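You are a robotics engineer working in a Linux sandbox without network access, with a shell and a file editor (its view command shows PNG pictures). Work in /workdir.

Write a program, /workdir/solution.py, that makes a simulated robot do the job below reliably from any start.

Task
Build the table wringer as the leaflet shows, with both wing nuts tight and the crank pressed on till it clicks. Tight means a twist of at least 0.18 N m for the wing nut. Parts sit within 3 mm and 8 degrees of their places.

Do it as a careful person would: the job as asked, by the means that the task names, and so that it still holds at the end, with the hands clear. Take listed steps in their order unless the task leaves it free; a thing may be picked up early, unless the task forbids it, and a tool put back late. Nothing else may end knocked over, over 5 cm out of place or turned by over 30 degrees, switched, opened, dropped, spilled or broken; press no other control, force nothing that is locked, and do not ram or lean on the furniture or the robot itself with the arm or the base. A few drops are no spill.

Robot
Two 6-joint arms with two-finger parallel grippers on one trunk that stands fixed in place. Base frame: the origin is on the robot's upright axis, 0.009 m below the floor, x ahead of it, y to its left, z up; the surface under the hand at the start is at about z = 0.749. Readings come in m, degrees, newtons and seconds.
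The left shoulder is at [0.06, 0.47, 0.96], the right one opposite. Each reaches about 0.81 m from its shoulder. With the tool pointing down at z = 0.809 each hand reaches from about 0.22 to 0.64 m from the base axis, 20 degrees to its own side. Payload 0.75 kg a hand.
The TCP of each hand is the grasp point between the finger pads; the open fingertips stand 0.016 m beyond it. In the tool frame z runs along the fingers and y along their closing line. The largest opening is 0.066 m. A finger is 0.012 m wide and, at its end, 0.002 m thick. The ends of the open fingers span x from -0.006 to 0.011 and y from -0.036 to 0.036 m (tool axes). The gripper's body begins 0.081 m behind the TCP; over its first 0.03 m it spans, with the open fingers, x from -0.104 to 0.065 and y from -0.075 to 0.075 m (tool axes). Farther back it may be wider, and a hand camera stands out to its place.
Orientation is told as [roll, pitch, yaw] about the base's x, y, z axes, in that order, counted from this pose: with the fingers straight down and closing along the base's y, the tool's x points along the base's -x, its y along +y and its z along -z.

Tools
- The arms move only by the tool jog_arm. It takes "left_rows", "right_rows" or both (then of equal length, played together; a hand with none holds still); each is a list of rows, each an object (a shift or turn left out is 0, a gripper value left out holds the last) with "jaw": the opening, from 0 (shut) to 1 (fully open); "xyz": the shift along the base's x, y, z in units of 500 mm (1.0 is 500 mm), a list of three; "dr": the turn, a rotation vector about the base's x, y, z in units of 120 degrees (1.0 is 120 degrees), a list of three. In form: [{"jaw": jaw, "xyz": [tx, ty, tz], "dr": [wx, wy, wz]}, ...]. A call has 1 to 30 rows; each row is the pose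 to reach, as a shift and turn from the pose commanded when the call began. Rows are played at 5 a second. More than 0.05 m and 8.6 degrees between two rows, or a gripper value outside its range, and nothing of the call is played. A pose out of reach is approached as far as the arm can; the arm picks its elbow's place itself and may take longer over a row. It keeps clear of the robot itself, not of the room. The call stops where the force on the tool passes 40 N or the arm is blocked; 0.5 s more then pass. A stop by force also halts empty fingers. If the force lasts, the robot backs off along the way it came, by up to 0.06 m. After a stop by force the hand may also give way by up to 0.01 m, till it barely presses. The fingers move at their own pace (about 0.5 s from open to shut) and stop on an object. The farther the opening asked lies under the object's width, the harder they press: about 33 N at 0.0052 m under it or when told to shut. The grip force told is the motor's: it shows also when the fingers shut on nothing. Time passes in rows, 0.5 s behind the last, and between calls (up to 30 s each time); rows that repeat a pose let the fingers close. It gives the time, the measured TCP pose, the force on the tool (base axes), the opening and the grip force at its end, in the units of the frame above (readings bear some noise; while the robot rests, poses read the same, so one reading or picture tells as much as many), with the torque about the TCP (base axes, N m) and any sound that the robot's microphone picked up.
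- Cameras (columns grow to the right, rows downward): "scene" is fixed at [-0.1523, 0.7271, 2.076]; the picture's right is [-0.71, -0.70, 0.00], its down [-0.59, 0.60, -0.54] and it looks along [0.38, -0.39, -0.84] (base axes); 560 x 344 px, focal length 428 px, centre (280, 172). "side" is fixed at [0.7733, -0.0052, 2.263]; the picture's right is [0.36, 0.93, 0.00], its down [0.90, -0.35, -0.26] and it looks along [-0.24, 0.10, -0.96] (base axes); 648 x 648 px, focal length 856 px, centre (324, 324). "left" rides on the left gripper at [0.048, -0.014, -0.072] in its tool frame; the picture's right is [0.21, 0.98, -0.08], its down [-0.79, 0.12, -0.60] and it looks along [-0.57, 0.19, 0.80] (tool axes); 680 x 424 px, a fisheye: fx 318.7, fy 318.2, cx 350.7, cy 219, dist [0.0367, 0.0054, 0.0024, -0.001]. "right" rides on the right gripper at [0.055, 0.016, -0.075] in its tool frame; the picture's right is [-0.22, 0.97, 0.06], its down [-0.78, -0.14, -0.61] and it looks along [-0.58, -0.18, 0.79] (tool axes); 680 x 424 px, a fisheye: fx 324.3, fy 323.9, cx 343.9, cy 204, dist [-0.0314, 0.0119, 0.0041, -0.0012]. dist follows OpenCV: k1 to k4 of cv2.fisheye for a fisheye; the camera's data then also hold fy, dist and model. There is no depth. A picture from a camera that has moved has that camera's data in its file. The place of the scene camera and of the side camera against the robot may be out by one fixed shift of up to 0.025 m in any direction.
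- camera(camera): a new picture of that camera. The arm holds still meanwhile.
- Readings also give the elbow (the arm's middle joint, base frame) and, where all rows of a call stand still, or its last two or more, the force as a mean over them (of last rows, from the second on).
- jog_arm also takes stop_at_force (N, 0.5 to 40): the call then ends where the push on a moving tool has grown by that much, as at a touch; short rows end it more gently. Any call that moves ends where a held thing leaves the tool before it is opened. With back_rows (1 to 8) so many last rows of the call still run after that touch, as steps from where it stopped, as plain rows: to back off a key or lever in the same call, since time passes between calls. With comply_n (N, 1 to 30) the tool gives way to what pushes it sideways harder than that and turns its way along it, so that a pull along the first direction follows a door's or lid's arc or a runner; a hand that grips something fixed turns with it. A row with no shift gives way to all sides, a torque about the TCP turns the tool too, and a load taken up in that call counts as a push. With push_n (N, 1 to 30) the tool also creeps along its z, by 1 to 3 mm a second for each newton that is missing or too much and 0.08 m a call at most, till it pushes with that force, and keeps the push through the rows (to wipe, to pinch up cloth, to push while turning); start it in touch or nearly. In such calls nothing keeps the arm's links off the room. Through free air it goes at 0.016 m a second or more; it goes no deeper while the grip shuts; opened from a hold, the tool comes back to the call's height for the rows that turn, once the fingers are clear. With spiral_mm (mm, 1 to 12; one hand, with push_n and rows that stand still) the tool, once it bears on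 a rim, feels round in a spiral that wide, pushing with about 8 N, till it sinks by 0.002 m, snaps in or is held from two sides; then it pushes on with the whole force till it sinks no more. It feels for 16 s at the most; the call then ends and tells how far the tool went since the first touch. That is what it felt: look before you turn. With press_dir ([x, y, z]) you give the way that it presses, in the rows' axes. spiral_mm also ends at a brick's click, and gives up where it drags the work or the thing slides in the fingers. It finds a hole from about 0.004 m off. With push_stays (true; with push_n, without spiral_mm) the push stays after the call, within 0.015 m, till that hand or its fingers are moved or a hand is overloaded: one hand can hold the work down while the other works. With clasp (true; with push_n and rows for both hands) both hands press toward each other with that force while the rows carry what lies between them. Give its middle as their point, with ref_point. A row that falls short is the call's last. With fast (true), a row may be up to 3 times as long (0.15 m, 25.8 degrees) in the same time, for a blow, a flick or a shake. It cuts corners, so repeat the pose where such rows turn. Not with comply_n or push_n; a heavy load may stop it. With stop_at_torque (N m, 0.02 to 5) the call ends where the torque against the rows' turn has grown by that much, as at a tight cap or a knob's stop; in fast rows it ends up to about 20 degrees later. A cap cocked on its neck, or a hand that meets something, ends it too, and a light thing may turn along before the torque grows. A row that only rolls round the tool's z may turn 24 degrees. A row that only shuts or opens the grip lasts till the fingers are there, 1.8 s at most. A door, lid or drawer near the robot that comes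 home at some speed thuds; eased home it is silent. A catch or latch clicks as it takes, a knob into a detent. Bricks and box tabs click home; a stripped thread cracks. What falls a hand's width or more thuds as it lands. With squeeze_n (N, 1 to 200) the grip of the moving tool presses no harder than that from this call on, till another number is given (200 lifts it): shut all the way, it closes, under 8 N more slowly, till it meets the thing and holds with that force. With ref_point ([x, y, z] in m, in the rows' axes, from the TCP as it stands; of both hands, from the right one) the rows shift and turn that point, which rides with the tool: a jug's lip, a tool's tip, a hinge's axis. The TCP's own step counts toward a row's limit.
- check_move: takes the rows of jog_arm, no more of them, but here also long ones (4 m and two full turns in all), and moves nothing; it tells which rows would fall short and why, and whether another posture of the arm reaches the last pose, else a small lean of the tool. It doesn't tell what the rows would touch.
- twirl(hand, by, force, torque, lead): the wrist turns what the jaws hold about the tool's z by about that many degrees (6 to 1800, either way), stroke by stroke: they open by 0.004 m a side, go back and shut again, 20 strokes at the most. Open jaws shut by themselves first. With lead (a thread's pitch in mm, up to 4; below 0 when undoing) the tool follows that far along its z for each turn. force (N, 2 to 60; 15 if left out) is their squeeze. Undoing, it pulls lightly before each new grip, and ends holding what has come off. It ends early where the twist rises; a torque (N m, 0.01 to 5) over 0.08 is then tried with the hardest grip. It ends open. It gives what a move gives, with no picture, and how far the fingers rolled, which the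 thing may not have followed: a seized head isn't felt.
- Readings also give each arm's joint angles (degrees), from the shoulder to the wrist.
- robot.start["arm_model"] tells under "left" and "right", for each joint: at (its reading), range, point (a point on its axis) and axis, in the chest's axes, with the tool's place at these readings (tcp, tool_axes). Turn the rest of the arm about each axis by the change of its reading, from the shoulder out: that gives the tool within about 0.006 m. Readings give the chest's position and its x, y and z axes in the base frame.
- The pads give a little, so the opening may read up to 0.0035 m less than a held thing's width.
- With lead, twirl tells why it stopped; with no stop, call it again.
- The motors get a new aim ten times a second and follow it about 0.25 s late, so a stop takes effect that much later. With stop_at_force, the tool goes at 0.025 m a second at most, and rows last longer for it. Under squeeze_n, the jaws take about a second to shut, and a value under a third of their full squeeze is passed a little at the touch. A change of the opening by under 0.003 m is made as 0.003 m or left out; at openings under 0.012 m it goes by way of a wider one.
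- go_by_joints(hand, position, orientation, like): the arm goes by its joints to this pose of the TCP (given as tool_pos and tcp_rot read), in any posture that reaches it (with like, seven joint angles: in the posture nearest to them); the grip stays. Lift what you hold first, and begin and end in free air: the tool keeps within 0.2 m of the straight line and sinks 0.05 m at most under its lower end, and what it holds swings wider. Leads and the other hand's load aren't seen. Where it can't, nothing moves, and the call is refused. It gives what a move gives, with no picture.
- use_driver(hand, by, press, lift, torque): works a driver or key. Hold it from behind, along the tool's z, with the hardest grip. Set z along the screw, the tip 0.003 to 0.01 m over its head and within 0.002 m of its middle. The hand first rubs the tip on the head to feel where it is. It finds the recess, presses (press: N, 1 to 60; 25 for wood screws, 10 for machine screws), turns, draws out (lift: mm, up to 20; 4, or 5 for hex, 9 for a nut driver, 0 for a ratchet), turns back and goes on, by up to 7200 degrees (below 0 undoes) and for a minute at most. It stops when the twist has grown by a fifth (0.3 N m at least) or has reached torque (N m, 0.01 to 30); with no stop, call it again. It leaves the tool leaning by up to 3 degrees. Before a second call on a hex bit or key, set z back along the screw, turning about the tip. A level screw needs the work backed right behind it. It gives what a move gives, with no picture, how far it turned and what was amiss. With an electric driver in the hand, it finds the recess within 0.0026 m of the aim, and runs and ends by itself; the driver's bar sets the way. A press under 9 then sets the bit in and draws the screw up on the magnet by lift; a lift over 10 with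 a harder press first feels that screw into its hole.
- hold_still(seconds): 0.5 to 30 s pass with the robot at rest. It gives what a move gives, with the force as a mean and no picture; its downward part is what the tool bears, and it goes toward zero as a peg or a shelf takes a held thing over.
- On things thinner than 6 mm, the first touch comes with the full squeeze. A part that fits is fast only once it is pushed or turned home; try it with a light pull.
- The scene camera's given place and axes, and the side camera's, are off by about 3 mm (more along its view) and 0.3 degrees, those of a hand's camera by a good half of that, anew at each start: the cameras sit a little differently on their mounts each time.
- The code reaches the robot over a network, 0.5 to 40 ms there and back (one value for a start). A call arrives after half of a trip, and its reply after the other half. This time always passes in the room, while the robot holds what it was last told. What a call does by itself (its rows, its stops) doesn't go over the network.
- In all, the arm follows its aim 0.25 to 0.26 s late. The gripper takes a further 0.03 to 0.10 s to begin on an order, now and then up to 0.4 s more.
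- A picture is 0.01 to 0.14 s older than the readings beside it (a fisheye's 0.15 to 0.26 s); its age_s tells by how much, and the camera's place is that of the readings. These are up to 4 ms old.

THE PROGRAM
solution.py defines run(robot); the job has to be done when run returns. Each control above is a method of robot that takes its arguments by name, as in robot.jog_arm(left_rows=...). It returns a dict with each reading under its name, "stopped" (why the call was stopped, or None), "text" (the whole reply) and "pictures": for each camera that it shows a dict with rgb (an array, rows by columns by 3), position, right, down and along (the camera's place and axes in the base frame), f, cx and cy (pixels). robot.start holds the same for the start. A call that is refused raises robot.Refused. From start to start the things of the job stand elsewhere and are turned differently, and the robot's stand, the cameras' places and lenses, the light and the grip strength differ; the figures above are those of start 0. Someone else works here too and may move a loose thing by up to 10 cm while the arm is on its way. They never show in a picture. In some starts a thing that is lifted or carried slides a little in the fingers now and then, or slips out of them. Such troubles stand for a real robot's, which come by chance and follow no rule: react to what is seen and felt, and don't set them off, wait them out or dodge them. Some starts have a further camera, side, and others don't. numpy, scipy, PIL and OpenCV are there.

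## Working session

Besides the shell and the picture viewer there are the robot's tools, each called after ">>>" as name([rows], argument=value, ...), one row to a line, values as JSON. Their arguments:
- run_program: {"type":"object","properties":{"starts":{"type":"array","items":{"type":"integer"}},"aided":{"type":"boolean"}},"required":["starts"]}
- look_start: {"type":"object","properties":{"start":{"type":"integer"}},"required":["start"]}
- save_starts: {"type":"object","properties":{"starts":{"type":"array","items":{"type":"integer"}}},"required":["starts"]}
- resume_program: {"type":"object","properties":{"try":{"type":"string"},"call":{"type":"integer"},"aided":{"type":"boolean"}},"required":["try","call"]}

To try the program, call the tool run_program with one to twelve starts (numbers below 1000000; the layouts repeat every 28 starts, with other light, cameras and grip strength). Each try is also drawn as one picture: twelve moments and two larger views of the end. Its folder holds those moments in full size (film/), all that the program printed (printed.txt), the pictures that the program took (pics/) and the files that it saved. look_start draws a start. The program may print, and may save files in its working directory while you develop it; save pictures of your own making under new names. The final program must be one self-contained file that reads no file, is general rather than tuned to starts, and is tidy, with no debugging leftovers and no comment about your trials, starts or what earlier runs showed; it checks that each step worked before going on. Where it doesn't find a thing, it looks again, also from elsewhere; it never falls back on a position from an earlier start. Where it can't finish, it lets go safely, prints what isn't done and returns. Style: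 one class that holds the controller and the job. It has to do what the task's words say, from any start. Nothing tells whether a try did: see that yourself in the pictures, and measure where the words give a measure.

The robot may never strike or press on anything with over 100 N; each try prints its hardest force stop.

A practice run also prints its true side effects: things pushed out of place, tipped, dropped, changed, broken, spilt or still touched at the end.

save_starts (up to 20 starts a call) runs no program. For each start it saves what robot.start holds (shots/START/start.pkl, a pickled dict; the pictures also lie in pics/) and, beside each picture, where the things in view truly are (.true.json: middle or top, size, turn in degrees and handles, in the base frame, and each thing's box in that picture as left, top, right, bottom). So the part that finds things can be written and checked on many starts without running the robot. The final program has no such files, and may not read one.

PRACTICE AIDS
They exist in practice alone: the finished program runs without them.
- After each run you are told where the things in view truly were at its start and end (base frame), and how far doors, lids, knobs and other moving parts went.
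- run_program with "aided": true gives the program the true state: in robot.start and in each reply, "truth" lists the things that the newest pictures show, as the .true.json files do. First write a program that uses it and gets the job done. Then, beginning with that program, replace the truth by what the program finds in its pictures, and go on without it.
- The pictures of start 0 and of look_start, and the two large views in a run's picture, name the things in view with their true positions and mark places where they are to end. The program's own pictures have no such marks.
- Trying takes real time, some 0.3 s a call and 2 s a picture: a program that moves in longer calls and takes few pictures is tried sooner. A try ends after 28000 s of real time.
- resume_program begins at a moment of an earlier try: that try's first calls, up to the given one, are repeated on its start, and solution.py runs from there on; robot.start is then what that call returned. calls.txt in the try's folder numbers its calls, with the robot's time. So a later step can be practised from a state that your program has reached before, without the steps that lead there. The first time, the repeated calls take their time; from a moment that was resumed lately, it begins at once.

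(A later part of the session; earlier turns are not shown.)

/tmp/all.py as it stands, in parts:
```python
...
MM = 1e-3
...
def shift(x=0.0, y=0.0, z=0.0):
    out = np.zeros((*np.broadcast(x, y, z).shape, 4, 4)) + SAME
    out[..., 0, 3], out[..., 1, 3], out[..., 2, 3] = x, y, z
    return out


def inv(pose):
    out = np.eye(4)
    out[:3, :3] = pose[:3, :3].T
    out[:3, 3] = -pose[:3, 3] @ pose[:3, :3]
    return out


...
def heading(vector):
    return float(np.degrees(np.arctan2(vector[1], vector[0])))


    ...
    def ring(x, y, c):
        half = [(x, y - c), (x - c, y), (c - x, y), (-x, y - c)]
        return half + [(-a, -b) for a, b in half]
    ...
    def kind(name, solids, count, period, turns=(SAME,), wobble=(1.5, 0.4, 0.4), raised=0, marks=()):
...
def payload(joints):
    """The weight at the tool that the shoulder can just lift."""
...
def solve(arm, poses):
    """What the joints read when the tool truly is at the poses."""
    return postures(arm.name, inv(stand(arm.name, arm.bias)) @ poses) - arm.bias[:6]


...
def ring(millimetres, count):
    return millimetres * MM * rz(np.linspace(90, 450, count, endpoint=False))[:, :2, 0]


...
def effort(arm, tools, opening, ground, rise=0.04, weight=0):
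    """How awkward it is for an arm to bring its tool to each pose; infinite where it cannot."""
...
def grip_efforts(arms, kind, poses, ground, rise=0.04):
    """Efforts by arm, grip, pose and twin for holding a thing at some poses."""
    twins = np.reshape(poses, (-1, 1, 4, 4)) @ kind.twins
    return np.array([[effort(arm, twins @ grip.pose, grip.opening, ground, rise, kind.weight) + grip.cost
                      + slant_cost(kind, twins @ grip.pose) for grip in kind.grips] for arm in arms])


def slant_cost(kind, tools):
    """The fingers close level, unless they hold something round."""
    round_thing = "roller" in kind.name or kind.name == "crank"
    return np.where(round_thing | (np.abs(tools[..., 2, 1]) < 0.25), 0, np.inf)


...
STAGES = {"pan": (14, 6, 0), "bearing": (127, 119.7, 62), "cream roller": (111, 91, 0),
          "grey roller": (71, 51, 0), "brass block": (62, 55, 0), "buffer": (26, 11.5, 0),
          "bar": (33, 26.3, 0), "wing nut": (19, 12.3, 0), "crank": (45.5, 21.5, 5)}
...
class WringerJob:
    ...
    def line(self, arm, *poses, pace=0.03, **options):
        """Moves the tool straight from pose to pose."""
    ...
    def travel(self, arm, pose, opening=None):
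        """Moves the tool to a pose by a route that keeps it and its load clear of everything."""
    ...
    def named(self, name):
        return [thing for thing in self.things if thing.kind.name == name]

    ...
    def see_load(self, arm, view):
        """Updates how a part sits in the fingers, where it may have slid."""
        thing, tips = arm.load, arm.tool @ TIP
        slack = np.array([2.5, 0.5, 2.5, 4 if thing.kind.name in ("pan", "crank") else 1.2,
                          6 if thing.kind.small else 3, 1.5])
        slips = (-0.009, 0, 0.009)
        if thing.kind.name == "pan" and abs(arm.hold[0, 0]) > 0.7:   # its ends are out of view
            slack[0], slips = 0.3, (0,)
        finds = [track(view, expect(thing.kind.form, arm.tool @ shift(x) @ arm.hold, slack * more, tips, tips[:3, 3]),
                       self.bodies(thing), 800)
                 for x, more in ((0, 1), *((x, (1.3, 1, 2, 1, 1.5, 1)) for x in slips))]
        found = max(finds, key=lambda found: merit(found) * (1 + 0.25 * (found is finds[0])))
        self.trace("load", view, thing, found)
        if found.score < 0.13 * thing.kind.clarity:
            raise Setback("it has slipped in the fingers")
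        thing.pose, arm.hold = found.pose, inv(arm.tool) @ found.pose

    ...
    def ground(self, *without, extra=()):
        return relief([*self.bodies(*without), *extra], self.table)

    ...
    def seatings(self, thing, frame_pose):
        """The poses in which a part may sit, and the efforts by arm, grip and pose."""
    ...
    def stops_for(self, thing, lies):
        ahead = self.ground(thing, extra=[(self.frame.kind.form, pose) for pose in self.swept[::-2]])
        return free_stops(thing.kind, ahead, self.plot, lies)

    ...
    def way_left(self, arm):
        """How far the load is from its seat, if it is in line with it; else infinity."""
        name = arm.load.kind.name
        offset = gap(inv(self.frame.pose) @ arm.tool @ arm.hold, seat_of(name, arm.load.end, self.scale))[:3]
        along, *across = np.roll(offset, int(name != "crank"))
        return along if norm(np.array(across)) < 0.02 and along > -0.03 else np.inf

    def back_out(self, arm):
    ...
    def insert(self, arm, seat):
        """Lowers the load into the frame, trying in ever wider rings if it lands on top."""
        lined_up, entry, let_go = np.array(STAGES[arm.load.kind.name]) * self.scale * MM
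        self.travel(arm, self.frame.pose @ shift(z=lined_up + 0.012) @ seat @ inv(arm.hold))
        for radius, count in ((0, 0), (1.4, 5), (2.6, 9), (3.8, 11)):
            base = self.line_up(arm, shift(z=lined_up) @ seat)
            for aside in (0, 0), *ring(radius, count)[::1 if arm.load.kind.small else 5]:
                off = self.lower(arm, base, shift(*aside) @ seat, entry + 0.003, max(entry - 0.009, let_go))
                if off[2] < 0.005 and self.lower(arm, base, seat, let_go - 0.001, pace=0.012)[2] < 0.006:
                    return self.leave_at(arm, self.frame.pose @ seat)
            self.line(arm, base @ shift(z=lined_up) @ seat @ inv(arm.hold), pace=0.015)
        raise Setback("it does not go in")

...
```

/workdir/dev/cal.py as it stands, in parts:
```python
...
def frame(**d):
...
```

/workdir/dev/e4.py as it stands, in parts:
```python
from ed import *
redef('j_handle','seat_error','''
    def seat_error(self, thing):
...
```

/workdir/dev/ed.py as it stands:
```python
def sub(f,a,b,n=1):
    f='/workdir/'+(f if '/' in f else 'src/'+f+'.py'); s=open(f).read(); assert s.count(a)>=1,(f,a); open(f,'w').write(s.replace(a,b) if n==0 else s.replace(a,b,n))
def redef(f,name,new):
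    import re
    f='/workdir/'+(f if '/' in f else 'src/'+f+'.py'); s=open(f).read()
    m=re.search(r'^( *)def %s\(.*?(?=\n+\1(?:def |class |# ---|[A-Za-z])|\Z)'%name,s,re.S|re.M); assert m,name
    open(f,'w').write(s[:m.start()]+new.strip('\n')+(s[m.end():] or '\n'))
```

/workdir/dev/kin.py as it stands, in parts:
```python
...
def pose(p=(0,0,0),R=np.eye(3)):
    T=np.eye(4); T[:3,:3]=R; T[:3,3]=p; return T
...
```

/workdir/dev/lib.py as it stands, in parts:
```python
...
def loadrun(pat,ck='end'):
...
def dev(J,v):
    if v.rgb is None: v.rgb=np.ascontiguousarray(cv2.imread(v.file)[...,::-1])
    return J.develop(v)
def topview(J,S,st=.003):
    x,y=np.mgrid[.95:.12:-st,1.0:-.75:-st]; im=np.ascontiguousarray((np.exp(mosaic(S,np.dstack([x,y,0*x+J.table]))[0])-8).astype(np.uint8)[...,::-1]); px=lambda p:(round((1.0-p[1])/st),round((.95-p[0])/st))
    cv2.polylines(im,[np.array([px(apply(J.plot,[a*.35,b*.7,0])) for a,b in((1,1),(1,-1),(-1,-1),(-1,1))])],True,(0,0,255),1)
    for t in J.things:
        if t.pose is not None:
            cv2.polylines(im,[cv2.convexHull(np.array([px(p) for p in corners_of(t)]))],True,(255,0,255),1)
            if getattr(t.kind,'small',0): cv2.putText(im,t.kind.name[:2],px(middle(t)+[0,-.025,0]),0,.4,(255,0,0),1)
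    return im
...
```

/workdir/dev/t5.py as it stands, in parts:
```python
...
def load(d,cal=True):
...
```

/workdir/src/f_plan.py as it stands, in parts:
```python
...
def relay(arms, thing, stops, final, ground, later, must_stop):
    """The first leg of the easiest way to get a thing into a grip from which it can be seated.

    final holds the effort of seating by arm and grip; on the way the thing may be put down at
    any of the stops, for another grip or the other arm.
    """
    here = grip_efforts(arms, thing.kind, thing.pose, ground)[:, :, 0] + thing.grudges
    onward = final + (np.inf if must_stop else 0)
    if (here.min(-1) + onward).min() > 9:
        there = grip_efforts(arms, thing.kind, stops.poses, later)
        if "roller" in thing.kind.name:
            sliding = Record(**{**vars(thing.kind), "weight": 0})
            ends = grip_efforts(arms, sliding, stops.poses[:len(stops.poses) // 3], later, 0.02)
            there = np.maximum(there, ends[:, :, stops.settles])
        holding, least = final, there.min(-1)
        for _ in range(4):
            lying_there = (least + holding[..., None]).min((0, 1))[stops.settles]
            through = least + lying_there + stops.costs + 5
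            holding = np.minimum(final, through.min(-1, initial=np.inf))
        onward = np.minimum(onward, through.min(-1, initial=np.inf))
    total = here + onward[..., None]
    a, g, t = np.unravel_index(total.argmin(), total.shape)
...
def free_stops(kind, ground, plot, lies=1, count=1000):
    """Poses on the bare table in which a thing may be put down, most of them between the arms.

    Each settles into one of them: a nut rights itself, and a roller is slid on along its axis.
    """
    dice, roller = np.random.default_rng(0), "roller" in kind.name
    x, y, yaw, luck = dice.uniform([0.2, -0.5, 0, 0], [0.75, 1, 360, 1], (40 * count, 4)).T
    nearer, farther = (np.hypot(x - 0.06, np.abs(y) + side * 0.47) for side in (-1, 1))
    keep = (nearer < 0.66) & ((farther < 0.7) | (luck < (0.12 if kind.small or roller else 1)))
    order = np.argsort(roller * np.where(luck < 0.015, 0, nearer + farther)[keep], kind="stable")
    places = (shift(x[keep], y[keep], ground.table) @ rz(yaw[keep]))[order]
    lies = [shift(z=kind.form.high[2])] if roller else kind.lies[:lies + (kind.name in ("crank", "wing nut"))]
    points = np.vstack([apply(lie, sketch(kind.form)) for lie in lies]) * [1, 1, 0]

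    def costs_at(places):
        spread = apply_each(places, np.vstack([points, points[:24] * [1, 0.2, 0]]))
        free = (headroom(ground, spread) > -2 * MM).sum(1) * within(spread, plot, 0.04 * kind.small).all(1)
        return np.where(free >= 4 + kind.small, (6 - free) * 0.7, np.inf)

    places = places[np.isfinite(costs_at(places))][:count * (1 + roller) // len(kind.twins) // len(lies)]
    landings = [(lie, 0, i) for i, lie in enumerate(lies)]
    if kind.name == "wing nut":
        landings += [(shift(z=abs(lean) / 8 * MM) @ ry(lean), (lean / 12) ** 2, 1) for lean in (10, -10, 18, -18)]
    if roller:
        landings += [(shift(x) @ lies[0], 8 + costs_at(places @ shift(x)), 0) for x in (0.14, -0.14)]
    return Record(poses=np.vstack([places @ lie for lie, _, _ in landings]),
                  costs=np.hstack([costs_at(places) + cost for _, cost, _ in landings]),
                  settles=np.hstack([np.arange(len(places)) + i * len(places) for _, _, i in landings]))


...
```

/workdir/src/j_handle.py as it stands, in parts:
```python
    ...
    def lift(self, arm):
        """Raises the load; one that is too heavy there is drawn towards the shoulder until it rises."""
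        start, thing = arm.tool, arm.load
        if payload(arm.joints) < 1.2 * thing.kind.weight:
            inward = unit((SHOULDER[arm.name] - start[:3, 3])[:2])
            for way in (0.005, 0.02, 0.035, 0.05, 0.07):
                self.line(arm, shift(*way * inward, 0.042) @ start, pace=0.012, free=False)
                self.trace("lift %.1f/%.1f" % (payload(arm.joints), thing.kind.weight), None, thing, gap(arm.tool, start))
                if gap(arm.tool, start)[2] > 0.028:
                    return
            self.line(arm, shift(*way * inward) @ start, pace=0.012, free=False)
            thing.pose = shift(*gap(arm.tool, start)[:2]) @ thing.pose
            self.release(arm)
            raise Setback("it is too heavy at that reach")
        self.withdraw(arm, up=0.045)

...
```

```bash
cd /workdir/dev; python - <<'E'
from ed import *
sub('h_look','''if thing.kind.name == "pan" and abs(arm.hold[0, 0]) > 0.7:   # its ends are out of view''','''if thing.kind.name in ("pan", "bar") and abs(arm.hold[0, 0]) > 0.7:   # its ends hardly show''')
sub('j_handle','''        lined_up, entry, let_go = np.array(STAGES[arm.load.kind.name]) * self.scale * MM
        self.travel(arm, self.frame.pose @ shift(z=lined_up + 0.012) @ seat @ inv(arm.hold))
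''','''        name = arm.load.kind.name
        lined_up, entry, let_go = np.array(STAGES[name]) * self.scale * MM
        stretch = (1.5, 0.8) if name == "bar" else 1
        self.travel(arm, self.frame.pose @ shift(z=lined_up + 0.012) @ seat @ inv(arm.hold))
''')
sub('j_handle','''*ring(radius, count)[::1 if arm.load.kind.small else 5]:''','''*ring(radius, count)[::5 if "roller" in name else 1] * stretch:''')
E
cat > q29.py <<'E'
from lib import *
J,V,seen=loadrun('067_start156','crea1')
print(J.scale,J.table)
arms=list(J.arms.values())
for nm in('cream roller','grey roller'):
    t=J.named(nm)[0]; g=J.ground(t); print(nm,t.kind.weight,t.pose[:3,3])
    here=grip_efforts(arms,t.kind,t.pose,g)[:,:,0]; print('here',here.min((1,2)))
    k0=Record(**{**vars(t.kind),'weight':0}); h0=grip_efforts(arms,k0,t.pose,g)[:,:,0]; print('here0',h0.min((1,2)))
    for a,arm in enumerate(arms):
        P=np.array([payload(solve(arm,t.pose@t.kind.twins@gr.pose)) for gr in t.kind.grips]); print(' payload',np.where(np.isfinite(h0[a]),P,0).max())
    print('final',J.seatings(t,J.frame.pose)[1].min((1,2)))
    st=J.stops_for(t,1); n=len(st.poses)//3; th=grip_efforts(arms,t.kind,st.poses,g).min((1,3)); th0=grip_efforts(arms,k0,st.poses[:n],g,.02).min((1,3))
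    print(n,np.isfinite(th[:,:n]).sum(1),np.isfinite(th0).sum(1),np.isfinite(st.costs).sum())
    for i in np.argsort(st.poses[:n,1,3].__abs__())[:25]: print(st.poses[i,:2,3].round(3)*1e3,round(heading(st.poses[i,:3,0])),th[:,i],th0[:,i],th[1,[i+n,i+2*n]],st.costs[[i+n,i+2*n]])
S=[dev(J,v) for v in V[:14]]
cv2.imwrite('/tmp/t.jpg',topview(J,S,.002))
E
python q29.py
```

```text
1.0462355980589215 0.7500798737762729
cream roller 6.06965977255198 [ 0.38 -0.04  0.77]
here [ inf 0.93]
here0 [0.43 0.11]
 payload 5.421611315820265
 payload 9.167004739172054
final [0.07  inf]
400 [  1 210] [161 381] 720
[483.  -2.] -133 [inf inf] [1.56 0.56] [0.24  inf] [inf 8.7]
[516.  -2.] 59 [inf inf] [15.25  0.7 ] [ inf 0.53] [inf 9.4]
[493.   2.] 66 [inf inf] [1.43 0.58] [ inf 0.24] [ inf 10.1]
[435.  -2.] 52 [  inf 70.47] [0.42 0.34] [ inf 0.02] [inf inf]
[517.  -4.] 25 [inf inf] [11.36  0.71] [ inf 0.66] [ 8. inf]
[515.  -4.] 55 [inf inf] [ inf 0.69] [ inf 0.38] [8.7 9.4]
[529.   6.] 6 [inf inf] [1.15 1.03] [ inf 20.8] [9.4 inf]
[530.  -7.] -2 [inf inf] [1.23 0.97] [  inf 58.63] [9.4 inf]
[514.  -7.] -69 [inf inf] [0.76 1.52] [inf inf] [9.4 inf]
[527.  -7.] -3 [inf inf] [1.12 0.94] [  inf 68.23] [9.4 inf]
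[525.  -7.] -68 [inf inf] [0.9  2.43] [inf inf] [9.4 inf]
[513.  -7.] -112 [inf inf] [6.23 0.71] [0.46  inf] [9.4 inf]
[517.   8.] 19 [inf inf] [1.54 0.75] [ inf 1.39] [8.7 inf]
[530.  -8.] -162 [inf inf] [9.39 0.71] [1.28  inf] [inf 9.4]
[504.   8.] -144 [inf inf] [4.26 0.69] [0.44  inf] [inf 8.7]
[473.  -8.] 61 [inf inf] [0.9  0.55] [ inf 0.17] [inf inf]
[443.   8.] 55 [  inf 75.34] [0.38 0.54] [ inf 0.06] [inf inf]
[533. -10.] -106 [inf inf] [ inf 0.74] [1.18  inf] [inf inf]
[517. -10.] -132 [inf inf] [ inf 0.63] [0.29  inf] [inf  8.]
[475. -11.] 40 [inf inf] [1.72 0.52] [ inf 0.15] [8.7 inf]
[496. -11.] 42 [inf inf] [ inf 0.59] [ inf 0.22] [ 8. inf]
[514. -12.] -117 [inf inf] [ inf 0.63] [0.3 inf] [8.7 inf]
[534. -12.] -111 [inf inf] [ inf 0.72] [0.91  inf] [inf inf]
[478.  12.] 60 [inf inf] [0.63 0.54] [inf 0.2] [inf inf]
[434. -13.] 52 [  inf 13.77] [0.51 0.27] [ inf 0.02] [inf inf]
grey roller 5.955137890051 [ 0.3  -0.01  0.77]
here [1.27 0.33]
here0 [0.13 0.08]
 payload 8.543893565397724
 payload 8.512749701033563
final [ 0. inf]
200 [ 20 120] [101 183] 332
[516.  -2.] 59 [inf inf] [15.25  0.71] [ inf 0.46] [inf 8.7]
[493.   2.] 66 [inf inf] [1.43 0.61] [ inf 0.22] [inf 9.4]
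[515.  -4.] 55 [inf inf] [ inf 0.69] [ inf 0.32] [8.7 9.4]
[512.  -5.] 76 [inf inf] [2.11 0.72] [ inf 0.63] [ inf 10.1]
[514.  -7.] -69 [inf inf] [1.96 1.52] [inf inf] [9.4 inf]
[513.  -7.] -112 [inf inf] [6.23 0.71] [0.43  inf] [8.7 inf]
[473.  -8.] 61 [inf inf] [0.9  0.57] [  inf 69.12] [inf inf]
[458.  -9.] 72 [  inf 62.22] [0.85 0.47] [ inf 0.16] [ inf 10.1]
[517. -10.] -132 [inf inf] [ inf 0.63] [0.26  inf] [inf 8.7]
[520.  11.] 78 [inf inf] [1.92 0.86] [ inf 1.66] [inf inf]
[514. -12.] -117 [inf inf] [ inf 0.63] [0.26  inf] [8.7 inf]
[478.  12.] 60 [inf inf] [0.63 1.16] [inf inf] [inf inf]
[499. -15.] -105 [inf inf] [1.81 0.59] [0.29  inf] [inf inf]
[498. -15.] 48 [inf inf] [ inf 0.57] [inf inf] [9.4 inf]
[495. -15.] 86 [inf inf] [1.34 0.54] [inf 0.6] [inf inf]
[516. -15.] -106 [inf inf] [5.61 0.76] [0.61  inf] [inf inf]
[486. -16.] 60 [inf inf] [1.85 0.57] [ inf 0.16] [inf inf]
[470. -17.] 60 [  inf 67.72] [1.11 0.52] [inf inf] [inf inf]
[496. -18.] 62 [inf inf] [6.31 0.49] [ inf 0.17] [inf inf]
[499.  19.] 68 [inf inf] [0.78 0.87] [ inf 0.51] [inf 9.4]
[508. -19.] 85 [inf inf] [2.25 0.63] [inf  1.] [inf inf]
[508. -19.] -135 [inf inf] [ inf 0.57] [1.7 inf] [inf 9.4]
[486. -20.] 98 [inf inf] [1.23 0.43] [ inf 1.25] [ inf 10.8]
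[464. -20.] -95 [inf 37.] [1.04 0.3 ] [0.14  inf] [inf inf]
[515. -20.] -68 [inf inf] [2.12 1.14] [inf inf] [8.7 inf]
```

View /tmp/t.jpg

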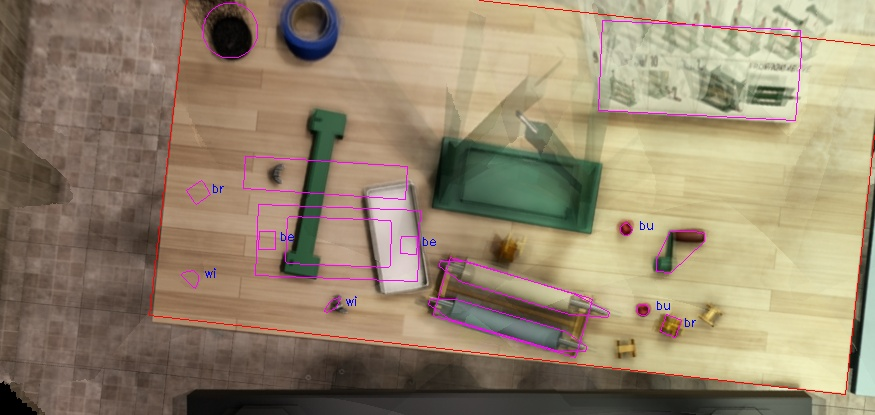

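```bash
cd /workdir/dev; python - <<'E'
from ed import *
redef('f_plan','grip_efforts','''def grip_efforts(arms, kind, poses, ground, rise=0.04, share=1.0):
    """Efforts by arm, grip, pose and twin for bearing a share of a thing's weight at some poses."""
    twins, weight = np.reshape(poses, (-1, 1, 4, 4)) @ kind.twins, share * kind.weight
    return np.array([[effort(arm, twins @ grip.pose, grip.opening, ground, rise, weight) + grip.cost
                      + slant_cost(kind, twins @ grip.pose) for grip in kind.grips] for arm in arms])
''')
sub('f_plan','''    here = grip_efforts(arms, thing.kind, thing.pose, ground)[:, :, 0] + thing.grudges
    onward =''','''    here, roller = grip_efforts(arms, thing.kind, thing.pose, ground), "roller" in thing.kind.name
    if roller:   # at a pinch, it is drawn nearer until it rises
        here = np.minimum(here, grip_efforts(arms, thing.kind, thing.pose, ground, share=0.85) + 150)
    here = here[:, :, 0] + thing.grudges
    onward =''')
sub('f_plan','''        if "roller" in thing.kind.name:
            sliding = Record(**{**vars(thing.kind), "weight": 0})
            ends = grip_efforts(arms, sliding, stops.poses[:len(stops.poses) // 3], later, 0.02)
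''','''        if roller:
            ends = grip_efforts(arms, thing.kind, stops.poses[:len(stops.poses) // 3], later, 0.02, 0)
''')
E
grep -a "LEG cream\|LEG grey\|lift" ../runs/064_start16/out.txt ../runs/067_start15[05]/out.txt | cut -c1-170; cat rs; sed -n 1,60p ../src/g_move.py
```

```text
../runs/064_start16/out.txt: 495  752 LEG cream right cost 43.5 at [371.1 -47.4 771.3] tilt 32 [417.4 -96.4 769. ]
../runs/064_start16/out.txt: 513  779 LEG cream left cost 28.2 at [438.6  25.4 769. ] tilt 44 [600.6 356.6 769. ]
../runs/064_start16/out.txt: 520  794 LEG cream left cost 33.2 at [438.3  22.4 769.5] tilt 44 [600.6 356.6 769. ]
../runs/064_start16/out.txt: 526  802 LEG cream left cost 34.8 at [438.2  21.4 769.3] tilt 44 [600.6 356.6 769. ]
../runs/064_start16/out.txt: 532  810 LEG cream left cost 37.0 at [437.9  20.6 769.1] tilt 44 [600.6 356.6 769. ]
../runs/064_start16/out.txt: 538  818 LEG cream left cost 38.7 at [437.9  20.6 769.1] tilt 44 [600.6 356.6 769. ]
../runs/064_start16/out.txt: 544  827 LEG cream left cost 40.5 at [437.8  20.5 769. ] tilt 44 [600.6 356.6 769. ]
../runs/064_start16/out.txt: 563  851 LEG cream left cost 35.9 at [415.6  17.4 769. ] tilt 44 [600.6 356.6 769. ]
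../runs/064_start16/out.txt: 582  879 LEG cream left cost 93.2 at [653.1 317.4 769. ] tilt 44 [600.6 356.6 769. ]
../runs/064_start16/out.txt: 600  902 LEG cream left cost 7.2 at [606.7 345.5 769. ] tilt 20 seat
../runs/064_start16/out.txt: 623  932 LEG grey  left cost 1.7 at [300.3  -8.8 771.3] tilt 20 seat
../runs/067_start150/out.txt: 406  650 LEG cream right cost 22.1 at [353.6 -74.1 767. ] tilt 33 [422.2 -60.4 763.2]
../runs/067_start150/out.txt: 425  679 LEG cream left cost 5.5 at [455.2  61.6 763.2] tilt 20 seat
../runs/067_start150/out.txt: 482  759 LEG grey  left cost 3.8 at [284.8 -43.2 767.7] tilt 20 seat
../runs/067_start150/out.txt: 486  767 LEG grey  left cost 1.7 at [280.3 -24.4 767.3] tilt 15 seat
../runs/067_start155/out.txt: 311  477 LEG cream right cost 7.4 at [441.9 -97.2 756.5] tilt 15 [304.2  49.2 753. ]
../runs/067_start155/out.txt: 326  500 LEG cream left cost 0.7 at [304.6  38.1 753. ] tilt 20 seat
../runs/067_start155/out.txt: 368  567 LEG grey  right cost 5.4 at [373.7 -89.3 757.2] tilt 0 [301.1  -8.7 753. ]
../runs/067_start155/out.txt: 384  591 LEG grey  left cost 0.2 at [301.1  -8.7 753. ] tilt 15 seat
#!/bin/bash
# dev/rs STEPS TOW run/ck ... : builds a resuming solution
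cd /workdir; s=$1; t=$2; shift 2; L=""; for a in "$@"; do f=$(ls runs/${a%%/*}/ck_${a##*/}_*.pkl | head -1); L="$L'/workdir/$f',"; echo $f; done
echo "RESUME=[$L]; STEPS=$s; TOW=$t" > /tmp/rs.py; dev/mk dev/harness.py /tmp/rs.py dev/xr.py


# ---------------------------------------------------------------- the controller and the job

# Poses high over the table: azimuth, radius, tilt and roll, as for the left hand.
OUTLOOKS = [(22, 0.44, 5, 0), (10, 0.22, -15, -25), (-15, 0.24, -15, 0), (-55, 0.36, -12, 25),
            (-50, 0.49, 10, 0), (-25, 0.5, 12, -20), (-5, 0.42, -10, 0)]
PARKED = (5, 0.24, -5, 0)
# The pan's way into its pocket: along it, towards the gripped side and up, how far it is tipped and
# turned, and the newtons with which it is pushed along and aside.
PAN_PATH = [(-9, -5, 15, 1, 0, 0, 0), (-9, -5, 4, 1, 0, 0, 0), (-9, 2, 4, 1, 0, 0, 1),
            (3, 2, 4, 1, 0, 2.3, 0.7), (3, 2, 9, 1.6, 0, 2.8, 0.7), (3, 2, 12.5, 2, 0, 4, 0.7),
            (2, 1.5, -2, 0, 0, 2, 0.5), (0, 1.5, -1, 0, 2, 0, 0.7), (0, 1.5, -1, 0, -2, 0, 0.7),
            (0, 0, -1, 0, 0, 0, 0)]
SEAT_SLACK = {"pan": (7, 4, 3, 2, 1.5, 2), "crank": (4, 1.5, 1.5, 7, 4, 3)}
# How parts may miss their seats: the pan lies on the rim, rollers slide, the crank droops and turns.
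MISSES = {"pan": [shift(x * MM, 0, z * MM) for x, z in ((0, 0), (0, 5), (-10, 5), (10, 5))],
          "cream roller": shift(MM * np.array([0, -6, 6])), "grey roller": shift(MM * np.array([0, -6, 6])),
          "crank": [shift(z=out * MM) @ ry(0.8 * out) @ rz(turn)
                    for out in (0, 6, 11, 16) for turn in range(-45, 46, 15)]}
MOST_LEAD = 0.056   # with its command farther ahead than this, an arm counts as blocked
SNUG, TIGHT, PITCH = 0.13, 0.42, 1 * MM   # twists in N m: a nut begins to bear, and is surely tight
THREAD = 5.5 * MM   # how high over its seat a loose nut rests
DECK = 10.5 * MM    # just over the frame's base and the floor of its pan
SPOT_CORNERS = np.array([(x, y, 0.003) for x in (-0.012, 0.012) for y in (-0.012, 0.012)])


class Setback(Exception):
    """A step did not work out."""


class WringerJob:
    def __init__(self, robot):
        self.robot = robot
        self.arms = {name: Record(name=name, bias=np.zeros(11), lens_shift=SAME, tint=None,
                                  sag=np.zeros(6), load=None, command=None) for name in HANDS}
        for hand, arm in self.arms.items():
            arm.mount = inv(read_tool(robot.start, hand)) @ camera_of(robot.start["pictures"][hand])[1]
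        self.table, self.scale, self.busy = 0.74, 1.0, None
        self.snapped, self.frame_astray, self.overshoots = False, False, defaultdict(float)
        self.sightings, self.things, self.swept = [], [], []
        self.note(robot.start)

    # ------------------------------------------------------------ moving

    def note(self, reply):
        self.reply = reply
        self.snapped |= any(sound in str(reply.get("heard")) for sound in ("snap", "click"))
        for arm in self.arms.values():
            arm.joints = postures(arm.name, read_tool(reply, arm.name))
            arm.tool = biased(arm.name, arm.bias, arm.joints)
            arm.width = reply[arm.name + "_width"]
        return reply

    def learn_sag(self, arm, travel):
        """Learns how far the joints rest from their command, friction aside."""
        lag = arm.joints - postures(arm.name, arm.command)
        shown = np.where(np.abs(travel) > 0.13, lag + np.sign(travel) * PLAY,
                         np.clip(arm.sag, lag - PLAY, lag + PLAY))
        arm.sag = np.clip(arm.sag + (0.85 if norm(travel) > 10 else 0.6) * (shown - arm.sag), -4, 4)
```

```bash
cd /workdir/dev; cat xr.py; ./lo 064_start16 513 600 'lying|load|frame frame' | cut -c1-140
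```

```text
def main(J):
    steps=[(n,e) for n in STAGES for e in SIDES[:J.kinds[n].count] if not any(t.seated and t.end==e for t in J.named(n))][:STEPS]
    if not J.named('pan')[0].seated and not getattr(J,'studied',0) and TOW: J.persist(J.draw_frame_near); J.persist(J.study_frame)
    for n,e in steps: J.trace('step',None,None,(n,0,n,e)); J.persist(J.fit_part,n,e)
    log('DONE'); J.park()
 0 0 == checkpoint find cpu 0
 513 779 LEG cream left cost 28.2 at [438.6 25.4 769 ] tilt 44 [600.6 356.6 769 ]
 520 794 LEG cream left cost 33.2 at [438.3 22.4 769.5] tilt 44 [600.6 356.6 769 ]
 526 802 LEG cream left cost 34.8 at [438.2 21.4 769.3] tilt 44 [600.6 356.6 769 ]
 532 810 LEG cream left cost 37.0 at [437.9 20.6 769.1] tilt 44 [600.6 356.6 769 ]
 538 818 LEG cream left cost 38.7 at [437.9 20.6 769.1] tilt 44 [600.6 356.6 769 ]
 544 827 LEG cream left cost 40.5 at [437.8 20.5 769 ] tilt 44 [600.6 356.6 769 ]
 550 834 grasp cream [3.6 -0.5 2 -0.5 -0.3 1.2] 
 554 839 STOP jog_arm stopped in row 5 (left hand): the arm was blocked; the commanded pose is now the measured one
 554 839 SETBACK the arm was stopped on its way [advance>put_down>travel]
 561 848 down cream [2.1 -4.2 6.5 -0.8 -1.1 -0.7] 
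 563 851 LEG cream left cost 35.9 at [415.6 17.4 769 ] tilt 44 [600.6 356.6 769 ]
 569 859 grasp cream [1.8 -1.2 2.7 -0.3 -0.3 0 ] 
 573 863 STOP jog_arm stopped in row 5 (left hand): the arm was blocked; the commanded pose is now the measured one
 573 863 SETBACK the arm was stopped on its way [advance>put_down>travel]
 580 875 down cream [8.1 -0.7 19.2 0 -2.3 0 ] 
 582 879 LEG cream left cost 93.2 at [653.1 317.4 769 ] tilt 44 [600.6 356.6 769 ]
 587 886 grasp cream [0.1 -0.8 -0.7 0.2 0 -0.5] 
 591 890 STOP jog_arm stopped in row 5 (left hand): the force on the tool passed its limit at 40 N (the readings are from after the stop); t
 591 890 SETBACK the arm was stopped on its way [advance>put_down>travel]
 598 899 down cream [1.7 0.1 2.5 -0.3 -0.7 0 ] 
 600 902 LEG cream left cost 7.2 at [606.7 345.5 769 ] tilt 20 seat
The wringer is built.
```

```bash
cd /workdir/dev; ./rs 7 0 067_start156/crea1 >/dev/null
```

```text
(no output)
```

>>> resume_program(try="067_start156", call=449, aided=true)

```text
start 156: the program ran to its end; ended at 817 s after 56 calls; force stops 0; side effects: none; picture: runs/068_start156/film.png
truly, at the start (base frame, m): green wringer frame middle [0.579, -0.034, 0.855], turned -99.0 degrees; white drip pan middle [0.471, 0.206, 0.756], turned 9.0 degrees; wooden bearing block middle [0.323, -0.422, 0.757], turned 145.0 degrees; wooden bearing block middle [0.255, -0.254, 0.757], turned -84.0 degrees; brass pressure block middle [0.449, -0.014, 0.771], turned -107.0 degrees; brass pressure block middle [0.299, -0.343, 0.771], turned -110.0 degrees; red rubber buffer middle [0.331, -0.287, 0.757], turned -130.0 degrees; red rubber buffer middle [0.494, -0.253, 0.757], turned 18.0 degrees; cream drive roller middle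 [0.371, -0.045, 0.774], turned -16.0 degrees; grey top roller middle [0.301, -0.011, 0.774], turned 164.0 degrees; green top bar middle [0.56, 0.37, 0.754], turned -11.0 degrees; wing nut middle [0.602, 0.445, 0.754], turned -100.0 degrees; wing nut middle [0.34, 0.321, 0.754], turned -65.0 degrees; green wringer crank middle [0.449, -0.362, 0.76], turned -2.0 degrees; wooden roller rest middle [0.339, -0.022, 0.762], turned -106.0 degrees
truly, at the end (base frame, m): green wringer frame middle [0.466, 0.325, 0.855], turned -92.0 degrees; white drip pan middle [0.468, 0.323, 0.765], turned -92.0 degrees; wooden bearing block middle [0.472, 0.467, 0.82], turned -92.0 degrees; wooden bearing block middle [0.461, 0.183, 0.82], turned -92.0 degrees; brass pressure block middle [0.567, 0.602, 0.771], turned -145.0 degrees; brass pressure block middle [0.299, -0.343, 0.771], turned -110.0 degrees; red rubber buffer middle [0.331, -0.287, 0.757], turned -130.0 degrees; red rubber buffer middle [0.494, -0.253, 0.757], turned 18.0 degrees; cream drive roller middle [0.324, 0.021, 0.778], turned -10.0 degrees; grey top roller middle [0.256, 0.036, 0.774], turned 166.0 degrees; green top bar middle [0.594, 0.347, 0.754], turned -94.0 degrees; wing nut middle [0.342, 0.337, 0.758], turned 42.0 degrees; wing nut middle [0.395, 0.615, 0.754], turned 134.0 degrees; green wringer crank middle [0.449, -0.362, 0.76], turned -2.0 degrees
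```

```bash
cd /workdir/dev; ./lo 068_start156 449 600 'xxx' | cut -c1-140 | uniq -f2 | head -40; grep -a "lift\|grasp" ../runs/068_start156/moves.txt | cut -c1-260; sed -n 60,193p ../src/g_move.py; sed -n 1,46p ../src/d_arm.py
```

```text
 449 696 resumed /workdir/runs/067_start156/ck_crea1_449.pkl
 449 696 == checkpoint crea1 cpu 1
 449 696 LEG cream left cost 187.7 at [371.4 -47.5 773.4] tilt 43 [320.6 435.8 771 ]
 451 704 lying cream s49 w33 n92 [-9 4.6 3.4 1 -0.3 3.8] 
 453 705 lying cream s46 w28 n84 [-0.1 -0.1 -0.1 0.1 0 0.2] 
 456 709 grasp cream [-0.7 0.1 -0.6 -0.6 0.1 0.4] 
 458 712 lift 6.4/6.1 cream [-5.6 13.8 6.6 2.7 2.8 1.4] 
 459 713 lift 7.0/6.1 cream [-13.8 25 5.2 2.5 3.2 1.6] 
 460 714 lift 7.7/6.1 cream [-22.6 37.3 5.4 2.7 3.3 1.7] 
 461 715 lift 8.4/6.1 cream [-31.7 49.8 5.1 2.8 3.4 1.6] 
 462 716 lift 9.5/6.1 cream [-42.9 67.3 4.9 2.8 3.4 1.5] 
 465 721 SETBACK it is too heavy at that reach [fit_part>advance>lift]
 467 724 SETBACK no grip is within reach [fit_part>next_leg>relay]
Traceback (most recent call last):
 File "solution.py", line 2971, in run
 try: main(J)
 File "solution.py", line 2979, in main
 for n,e in steps: J.trace('step',None,None,(n,0,n,e)); J.persist(J.fit_part,n,e)
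 ~~~~~~~~~^^^^^^^^^^^^^^^^
 File "solution.py", line 2823, in persist
 raise Setback(why)
<run_path>.Setback: no grip is within reach
 505 817 == checkpoint end cpu 54
450 travel grasp 18 dq [-41.3  37.1 -34.  -57.3  -3.4  84.6] eq [-0.4  0.4 -0.2  0.4  0.3 -0.1] err [-1.7 -4.2 -3.1  0.2  0.4 -0.7] sag [-0.2  1.2  0.2  0.2  0.2 -0.1] q [-44.7  42.3  78.8 -49.8  50.7  93.2] lag [-1.3  6.2 -3.2  4.8  4.3 -2. ] left True
452 line grasp 4 dq [-1.8  0.8  4.8 -3.8 -8.   1.6] eq [ 0.3  0.  -0.2  0.2  0.2 -0.2] err [ 1.   3.   0.7 -0.   0.   0.2] sag [-0.   1.2  0.   0.3  0.3 -0.2] q [-46.1  43.3  83.2 -53.6  43.2  94.6] lag [ 2.6  5.8 -5.1  6.4  6.1 -3.6] left True
454 settle grasp 1 dq [-0.4 -0.1  0.2 -0.1 -0.3 -0.2] eq [ 0.   0.   0.2  0.3 -0.   0.1] err [-1.5  0.9 -2.   0.3  0.2 -0.1] sag [ 0.   1.2  0.2  0.8  0.3 -0.3] q [-46.4  43.3  83.8 -54.   42.8  94.9] lag [ 1.8  8.1 -2.1  8.5  4.8 -2.3] left True
455 line grasp 4 dq [-1.   4.3 -1.8 -2.5 -2.1  2.7] eq [ 0.  -0.3  0.3 -0.8 -0.4  0.3] err [ 0.8  0.2  1.9 -0.3 -0.3  0.5] sag [ 0.   1.2  0.2  0.8  0.3 -0.3] q [-47.3  47.3  82.3 -57.2  40.3  97.9] lag [ 1.9  3.1  9.5  1.8  1.4 -0.8] left False
456 line grasp 1 dq [-0.1  0.4 -0.2  0.5  0.2  0. ] eq [ 0.1 -0.2  0.5 -1.3 -0.3  1. ] err [ 0.1 -0.3  0.9 -0.5 -0.4  0.4] sag [ 0.   1.2  0.2  0.8  0.3 -0.3] q [-47.3  47.5  82.7 -58.   40.2  98.9] lag [ 1.8  4.   2.1 -3.4  2.1  5.6] left False
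458 line lift 6 dq [ 0.1 -5.8  1.9  3.9  2.2 -5. ] eq [ 0.4  3.5  0.3 -0.3 -0.5 -0.6] err [ -9.    4.4 -35.4  -0.3   3.9   1.4] sag [ 0.   1.2  0.2  0.8  0.3 -0.3] q [-46.7  45.1  85.  -54.2  41.8  93.1] lag [ 2.8 53.8  0.3  2.4 -3.8 -7.4] left False
459 line lift 3 dq [-0.  -5.8  4.2 -1.8 -0.5  3.7] eq [ 0.3  4.   0.  -0.8 -0.5 -0.5] err [ -8.1   3.3 -36.8  -0.6   4.    1.6] sag [ 0.   1.2  0.2  0.8  0.3 -0.3] q [-46.4  43.3  89.2 -56.8  40.8  96.2] lag [ 2.3 58.7 -2.7  2.  -0.3 -9.4] left False
460 line lift 3 dq [ 0.  -6.1  4.3 -1.3 -0.3  3.6] eq [ 0.2  4.1  0.  -0.7 -0.6 -0.8] err [ -8.2   2.6 -36.6  -0.5   4.2   1.7] sag [ 0.   1.2  0.2  0.8  0.3 -0.3] q [-46.2  41.2  93.5 -58.8  39.8  99. ] lag [  1.1  59.4  -2.9   2.7  -1.4 -12.3] left False
461 line lift 3 dq [ 0.2 -6.1  4.1 -1.3 -0.1  3.9] eq [ 0.1  4.2  0.  -0.8 -0.6 -0.6] err [ -8.8   1.9 -36.9  -0.5   4.3   1.6] sag [ 0.   1.2  0.2  0.8  0.3 -0.3] q [-45.8  39.3  97.6 -61.   39.1 102.2] lag [  0.5  61.1  -2.8   1.7  -0.8 -10.3] left False
462 line lift 4 dq [ 0.4 -6.9  5.2 -1.9 -0.2  4.6] eq [ 0.2  4.4  0.1 -1.  -0.6 -0.2] err [ -9.5   2.  -37.1  -0.4   4.4   1.5] sag [ 0.   1.2  0.2  0.8  0.3 -0.3] q [-45.2  36.8 103.  -63.9  38.3 106.6] lag [ 0.6 62.6 -1.8 -0.3 -1.3 -6.4] left False
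463 line lift 5 dq [-0.2  1.5 -0.4 -5.6 -1.4  8.6] eq [ 0.4 -1.1  0.3  0.4  0.1 -2.1] err [ 1.5  3.5  8.  -0.6  0.4  1.6] sag [ 0.   1.2  0.2  0.8  0.3 -0.3] q [-45.   37.2 102.9 -69.1  37.  113.2] lag [  3.5  -5.4   8.9  13.7   6.2 -24.5] left False
        arm.sag = np.clip(arm.sag + (0.85 if norm(travel) > 10 else 0.6) * (shown - arm.sag), -4, 4)
        arm.aim = arm.joints

    def reset_command(self, arm, joints):
        """Goes to a posture by an absolute order, after which the commanded pose is known."""
        pose = forward(arm.name, joints)
        turn = Rotation.from_matrix((pose @ DOWN)[:3, :3]).as_euler("xyz", degrees=True)
        side = -OUTWARD[arm.name]
        like = np.insert(joints * [side, 1, 1, side, 1, side], 2, 0)
        self.note(self.robot.go_by_joints(hand=arm.name, position=pose[:3, 3].tolist(),
                                          orientation=turn.tolist(), like=like.tolist()))
        arm.command, arm.aim, arm.sag, arm.in_step = pose, arm.joints, arm.joints - joints, True

    def follow(self, arm, path, opening=None, free=True, **options):
        """Plays postures as rows, leading each joint by its sag and friction.

        free tells that the move ends without touching anything. Gives why it stopped, if it did.
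        """
        orders, mark, before = [], arm.aim, arm.joints
        lead = np.clip(postures(arm.name, arm.command) + arm.sag - arm.aim, -PLAY, PLAY) * 0.7
        for joints in path:
            going = np.abs(joints - mark) > 0.05
            before = np.where(going & ((joints - mark) * lead < 0), mark, before)
            lead = np.where(going, np.sign(joints - mark) * PLAY, lead)
            mark = np.where(going, joints, mark)
            orders.append(forward(arm.name, joints - arm.sag + lead))
        jaw = {} if opening is None else {"jaw": float(np.clip(opening / OPEN, 0, 1))}
        for first in range(0, len(orders), 30):
            poses = [arm.command, *orders[first:first + 30]]
            strides = norm(np.reshape([gap(b, a) for a, b in zip(poses, poses[1:])], (-1, 2, 3)))
            fast = {"fast": True} if (strides > (0.049, 0.148)).any() else {}
            rows = [{"xyz": (step[:3] / 0.5).tolist(), "dr": (np.degrees(step[3:]) / 120).tolist(),
                     **jaw} for step in (gap(pose, arm.command) for pose in poses[1:])]
            self.note(self.robot.jog_arm(**{arm.name + "_rows": rows}, **fast, **options))
            arm.command, arm.aim = poses[-1], path[-1]
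            if self.reply["stopped"]:
                self.lose_step(arm)
                if "left the tool" in self.reply["stopped"]:
                    raise Setback("it has slipped out of the fingers")
                return self.reply["stopped"]
        if free:
            self.learn_sag(arm, arm.joints - before)
        return None

    def lose_step(self, arm):
        """After a stop the robot commands the pose that it has reached."""
        arm.command, arm.aim, arm.in_step = forward(arm.name, arm.joints - arm.sag), arm.joints, False

    def line(self, arm, *poses, pace=0.03, **options):
        """Moves the tool straight from pose to pose."""
        rows = [arm.aim]
        for pose in poses:
            start = biased(arm.name, arm.bias, rows[-1])
            step = gap(pose, start)
            path = solve(arm, np.array([moved(start, t * step) for t in np.linspace(0, 1, 25)]))
            if leeway(path).min() < min(-4, leeway(path[0])):
                raise Setback("it is out of reach")
            rows.extend(paced(arm.name, path, pace))
        return self.follow(arm, rows[1:], **options)

    def settle(self, arm, pose, within=1.0, tries=3):
        """Corrects the tool until it is within some millimetres of a pose, sideways above all."""
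        for _ in range(tries):
            error = gap(pose, arm.tool)
            if norm(error[3:]) < np.radians(0.7 * within):
                error[3:] = 0
            if norm(error * [1, 1, 0.35, 0.03, 0.03, 0.03]) < within * MM:
                return
            goal = solve(arm, moved(arm.tool, error))
            self.follow(arm, paced(arm.name, np.linspace(arm.aim, goal, 3), 0.015))

    def push(self, arm, tools, forces, rows=3):
        """Takes the tool through poses, leading the soft joints so that the fingertips exert forces."""
        path = [arm.aim]
        for joints, force in zip(solve(arm, np.reshape(tools, (-1, 4, 4))), np.reshape(forces, (-1, 3))):
            levers = levers_of(arm.name, joints)
            led = joints + np.degrees(levers @ force / STIFFNESS)
            most = np.degrees(MOST_LEAD / max(norm(levers[0]), 0.49))
            led[0] = np.clip(led[0], arm.joints[0] - most, arm.joints[0] + most)
            path.extend(np.linspace(path[-1], led, 1 + rows + int(np.abs(led - path[-1]).max() / 2))[1:])
        return self.follow(arm, path[1:], free=False)

    def shove(self, arm, goal, way, most):
        """Presses along a way towards a pose, just hard enough to make headway, and then eases off.

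        Pressed harder, the thing would break loose and the soft arm would spring far past the goal.
        """
        levers = levers_of(arm.name, arm.joints)
        give = way @ (levers.T / STIFFNESS @ levers) @ way
        lead, headway, aside, left = 0, 0, np.zeros(3), gap(goal, arm.tool)[:3] @ way
        for _ in range(80):
            if left < 0.6 * MM or lead > min(MOST_LEAD, most * give):
                break
            if lead < 6 * give or headway < 0.25 * MM:
                lead += np.clip(0.8 * left, MM, max(1.5 * give, 2 * MM))
            if self.push(arm, shift(*aside - way * left) @ goal, way * lead / give, 3 + int(lead / give / 2)):
                break
            error = gap(goal, arm.tool)[:3]
            self.trace("prod F%.1f r%.0f/%.0f" % (lead / give, -way @ self.reply["left_ft_force"], norm(np.array(self.reply["left_ft_force"]))), None, self.frame, gap(inv(self.frame.pose) @ arm.tool, inv(self.frame.pose) @ goal))
            headway, left = left - error @ way, error @ way
            lead, aside = max(lead - headway, 0), 0.6 * (aside + error - left * way)
        self.push(arm, arm.tool, way * min(0.15 * lead / give, 5), 5)

    def take_turn(self, arm):
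        """Only one arm at a time leaves its parking place."""
        if self.busy is not None and self.busy is not arm:
            self.go_aloft(self.busy, PARKED)
        self.busy = arm

    def travel(self, arm, pose, opening=None):
        """Moves the tool to a pose by a route that keeps it and its load clear of everything."""
        self.take_turn(arm)
        goal = solve(arm, pose)
        if leeway(goal) < -4:
            raise Setback("it is out of reach")
        carried = finger_points(max(arm.width, opening or 0))
        if arm.load:
            carried = np.vstack([carried, apply(arm.hold, sketch(arm.load.kind.form))])
        route, clear = safest_route(arm, goal, carried, self.ground(arm.load))
        paces = np.array([9, 12, 14, 17, 22, 32, 40 if arm.load else 60]) * MM
        if self.follow(arm, paced(arm.name, route, minimum_filter1d(paces[clear], 5)), opening):
            raise Setback("the arm was stopped on its way")
        if not arm.in_step:
            self.reset_command(arm, postures(arm.name, arm.command))

    def go_aloft(self, arm, outlook):
        azimuth, radius, tilt, roll = outlook
        side = OUTWARD[arm.name]
        pose = polar(arm.name, side * azimuth, radius, 1.08, tilt, side * roll)
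        if arm.command is None:
            self.reset_command(arm, solve(arm, pose))
        else:
            self.travel(arm, pose, OPEN)
        self.busy = None if outlook is PARKED else arm

# ---------------------------------------------------------------- the arms

HANDS = ("left", "right")
SHOULDER = {"left": np.array([0.06, 0.47, 0.96]), "right": np.array([0.06, -0.47, 0.96])}
OUTWARD = {"left": 1, "right": -1}
UPPER_ARM, FOREARM, HAND, ELBOW_BEND = 0.3059, 0.3, 0.1997, 11.23
JOINT_LOW = np.array([-100.0, -95, 24, -168, 14, -168])
JOINT_HIGH = np.array([100.0, 69, 165, 168, 121, 168])
OPEN = 66 * MM
PLAY = np.array([0.13, 0.65, 0.45, 0.22, 0.18, 0.12])   # degrees that friction holds a joint back
STIFFNESS = np.array([70, 330, 260, 77, 130, 8.0])      # N m for a radian
SHOULDER_TORQUE = 12.05                                 # N m
OWN_WEIGHTS = np.array([20.9, 12.9, 3.9])               # N that act at the end of each link


def forward(hand, joints):
    """Pose of the tool for six joint angles."""
    waist, shoulder, elbow, twist, pitch, roll = np.moveaxis(joints, -1, 0)
    return (shift(*SHOULDER[hand]) @ rz(waist) @ ry(shoulder + ELBOW_BEND) @ shift(z=UPPER_ARM)
            @ ry(elbow - ELBOW_BEND) @ shift(z=FOREARM) @ rz(twist) @ ry(pitch) @ rz(roll)
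            @ shift(z=HAND))


def postures(hand, poses):
    """Joint angles that reach the poses; the elbow is straight where they are too far."""
    wrist = poses[..., :3, 3] - HAND * poses[..., :3, 2] - SHOULDER[hand]
    bend = np.arccos(np.clip((norm(wrist) ** 2 - UPPER_ARM ** 2 - FOREARM ** 2)
                             / (2 * UPPER_ARM * FOREARM), -1, 1))
    waist = np.arctan2(wrist[..., 1], wrist[..., 0])
    lean = (np.arctan2(norm(wrist[..., :2]), wrist[..., 2])
            - np.arctan2(FOREARM * np.sin(bend), UPPER_ARM + FOREARM * np.cos(bend)))
    cw, sw, cf, sf = np.cos(waist), np.sin(waist), np.cos(lean + bend), np.sin(lean + bend)
    forearm = np.stack([cw * cf, sw * cf, -sf, -sw, cw, 0 * cw, cw * sf, sw * sf, cf], -1)
    m = forearm.reshape(*waist.shape, 3, 3) @ poses[..., :3, :3]
    joints = [waist, lean, bend, np.arctan2(m[..., 1, 2], m[..., 0, 2]),
              np.arccos(np.clip(m[..., 2, 2], -1, 1)), np.arctan2(m[..., 2, 1], -m[..., 2, 0])]
    return np.degrees(np.stack(joints, -1)) + [0, -ELBOW_BEND, ELBOW_BEND, 0, 0, 0]


def levers_of(hand, joints):
    """How far the fingertips move for a radian of each joint."""
    tips = (forward(hand, joints + np.vstack([np.zeros(6), np.eye(6) / 100])) @ TIP)[:, :3, 3]
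    return (tips[1:] - tips[0]) / np.radians(0.01)
```

```bash
cd /workdir/dev; python - <<'E'
from ed import *
sub('j_handle','''            for way in (0.005, 0.02, 0.035, 0.05, 0.07):
                self.line(arm, shift(*way * inward, 0.042) @ start, pace=0.012, free=False)
''','''            for way in (0, 0.012, 0.025, 0.04, 0.06):
                for farther in (0.008, 0):   # going back a little frees it from what it rubs on
                    self.line(arm, shift(*(way + farther) * inward, 0.045) @ start, pace=0.012, free=False)
''')
E
./rs 7 0 067_start156/crea1 >/dev/null
```

```text
(no output)
```

>>> resume_program(try="067_start156", call=449, aided=true)

```text
start 156: the program ran to its end; ended at 1044 s after 232 calls; force stops 0; side effects: none; picture: runs/069_start156/film.png
truly, at the start (base frame, m): green wringer frame middle [0.579, -0.034, 0.855], turned -99.0 degrees; white drip pan middle [0.471, 0.206, 0.756], turned 9.0 degrees; wooden bearing block middle [0.323, -0.422, 0.757], turned 145.0 degrees; wooden bearing block middle [0.255, -0.254, 0.757], turned -84.0 degrees; brass pressure block middle [0.449, -0.014, 0.771], turned -107.0 degrees; brass pressure block middle [0.299, -0.343, 0.771], turned -110.0 degrees; red rubber buffer middle [0.331, -0.287, 0.757], turned -130.0 degrees; red rubber buffer middle [0.494, -0.253, 0.757], turned 18.0 degrees; cream drive roller middle [0.371, -0.045, 0.774], turned -16.0 degrees; grey top roller middle [0.301, -0.011, 0.774], turned 164.0 degrees; green top bar middle [0.56, 0.37, 0.754], turned -11.0 degrees; wing nut middle [0.602, 0.445, 0.754], turned -100.0 degrees; wing nut middle [0.34, 0.321, 0.754], turned -65.0 degrees; green wringer crank middle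 [0.449, -0.362, 0.76], turned -2.0 degrees; wooden roller rest middle [0.339, -0.022, 0.762], turned -106.0 degrees
truly, at the end (base frame, m): green wringer frame middle [0.466, 0.325, 0.855], turned -92.0 degrees; white drip pan middle [0.468, 0.324, 0.765], turned -92.0 degrees; wooden bearing block middle [0.472, 0.467, 0.82], turned -92.0 degrees; wooden bearing block middle [0.461, 0.183, 0.82], turned -92.0 degrees; brass pressure block middle [0.472, 0.468, 0.901], turned 88.0 degrees; brass pressure block middle [0.461, 0.183, 0.901], turned -92.0 degrees; red rubber buffer middle [0.473, 0.468, 0.925], turned 14.0 degrees; red rubber buffer middle [0.462, 0.183, 0.925], turned 86.0 degrees; cream drive roller middle [0.467, 0.313, 0.833], turned 178.0 degrees; grey top roller middle [0.465, 0.324, 0.875], turned 178.0 degrees; green top bar middle [0.465, 0.325, 0.944], turned -92.0 degrees; wing nut middle [0.342, 0.337, 0.758], turned 42.0 degrees; wing nut middle [0.395, 0.615, 0.754], turned 134.0 degrees; green wringer crank middle [0.449, -0.362, 0.76], turned -2.0 degrees
```

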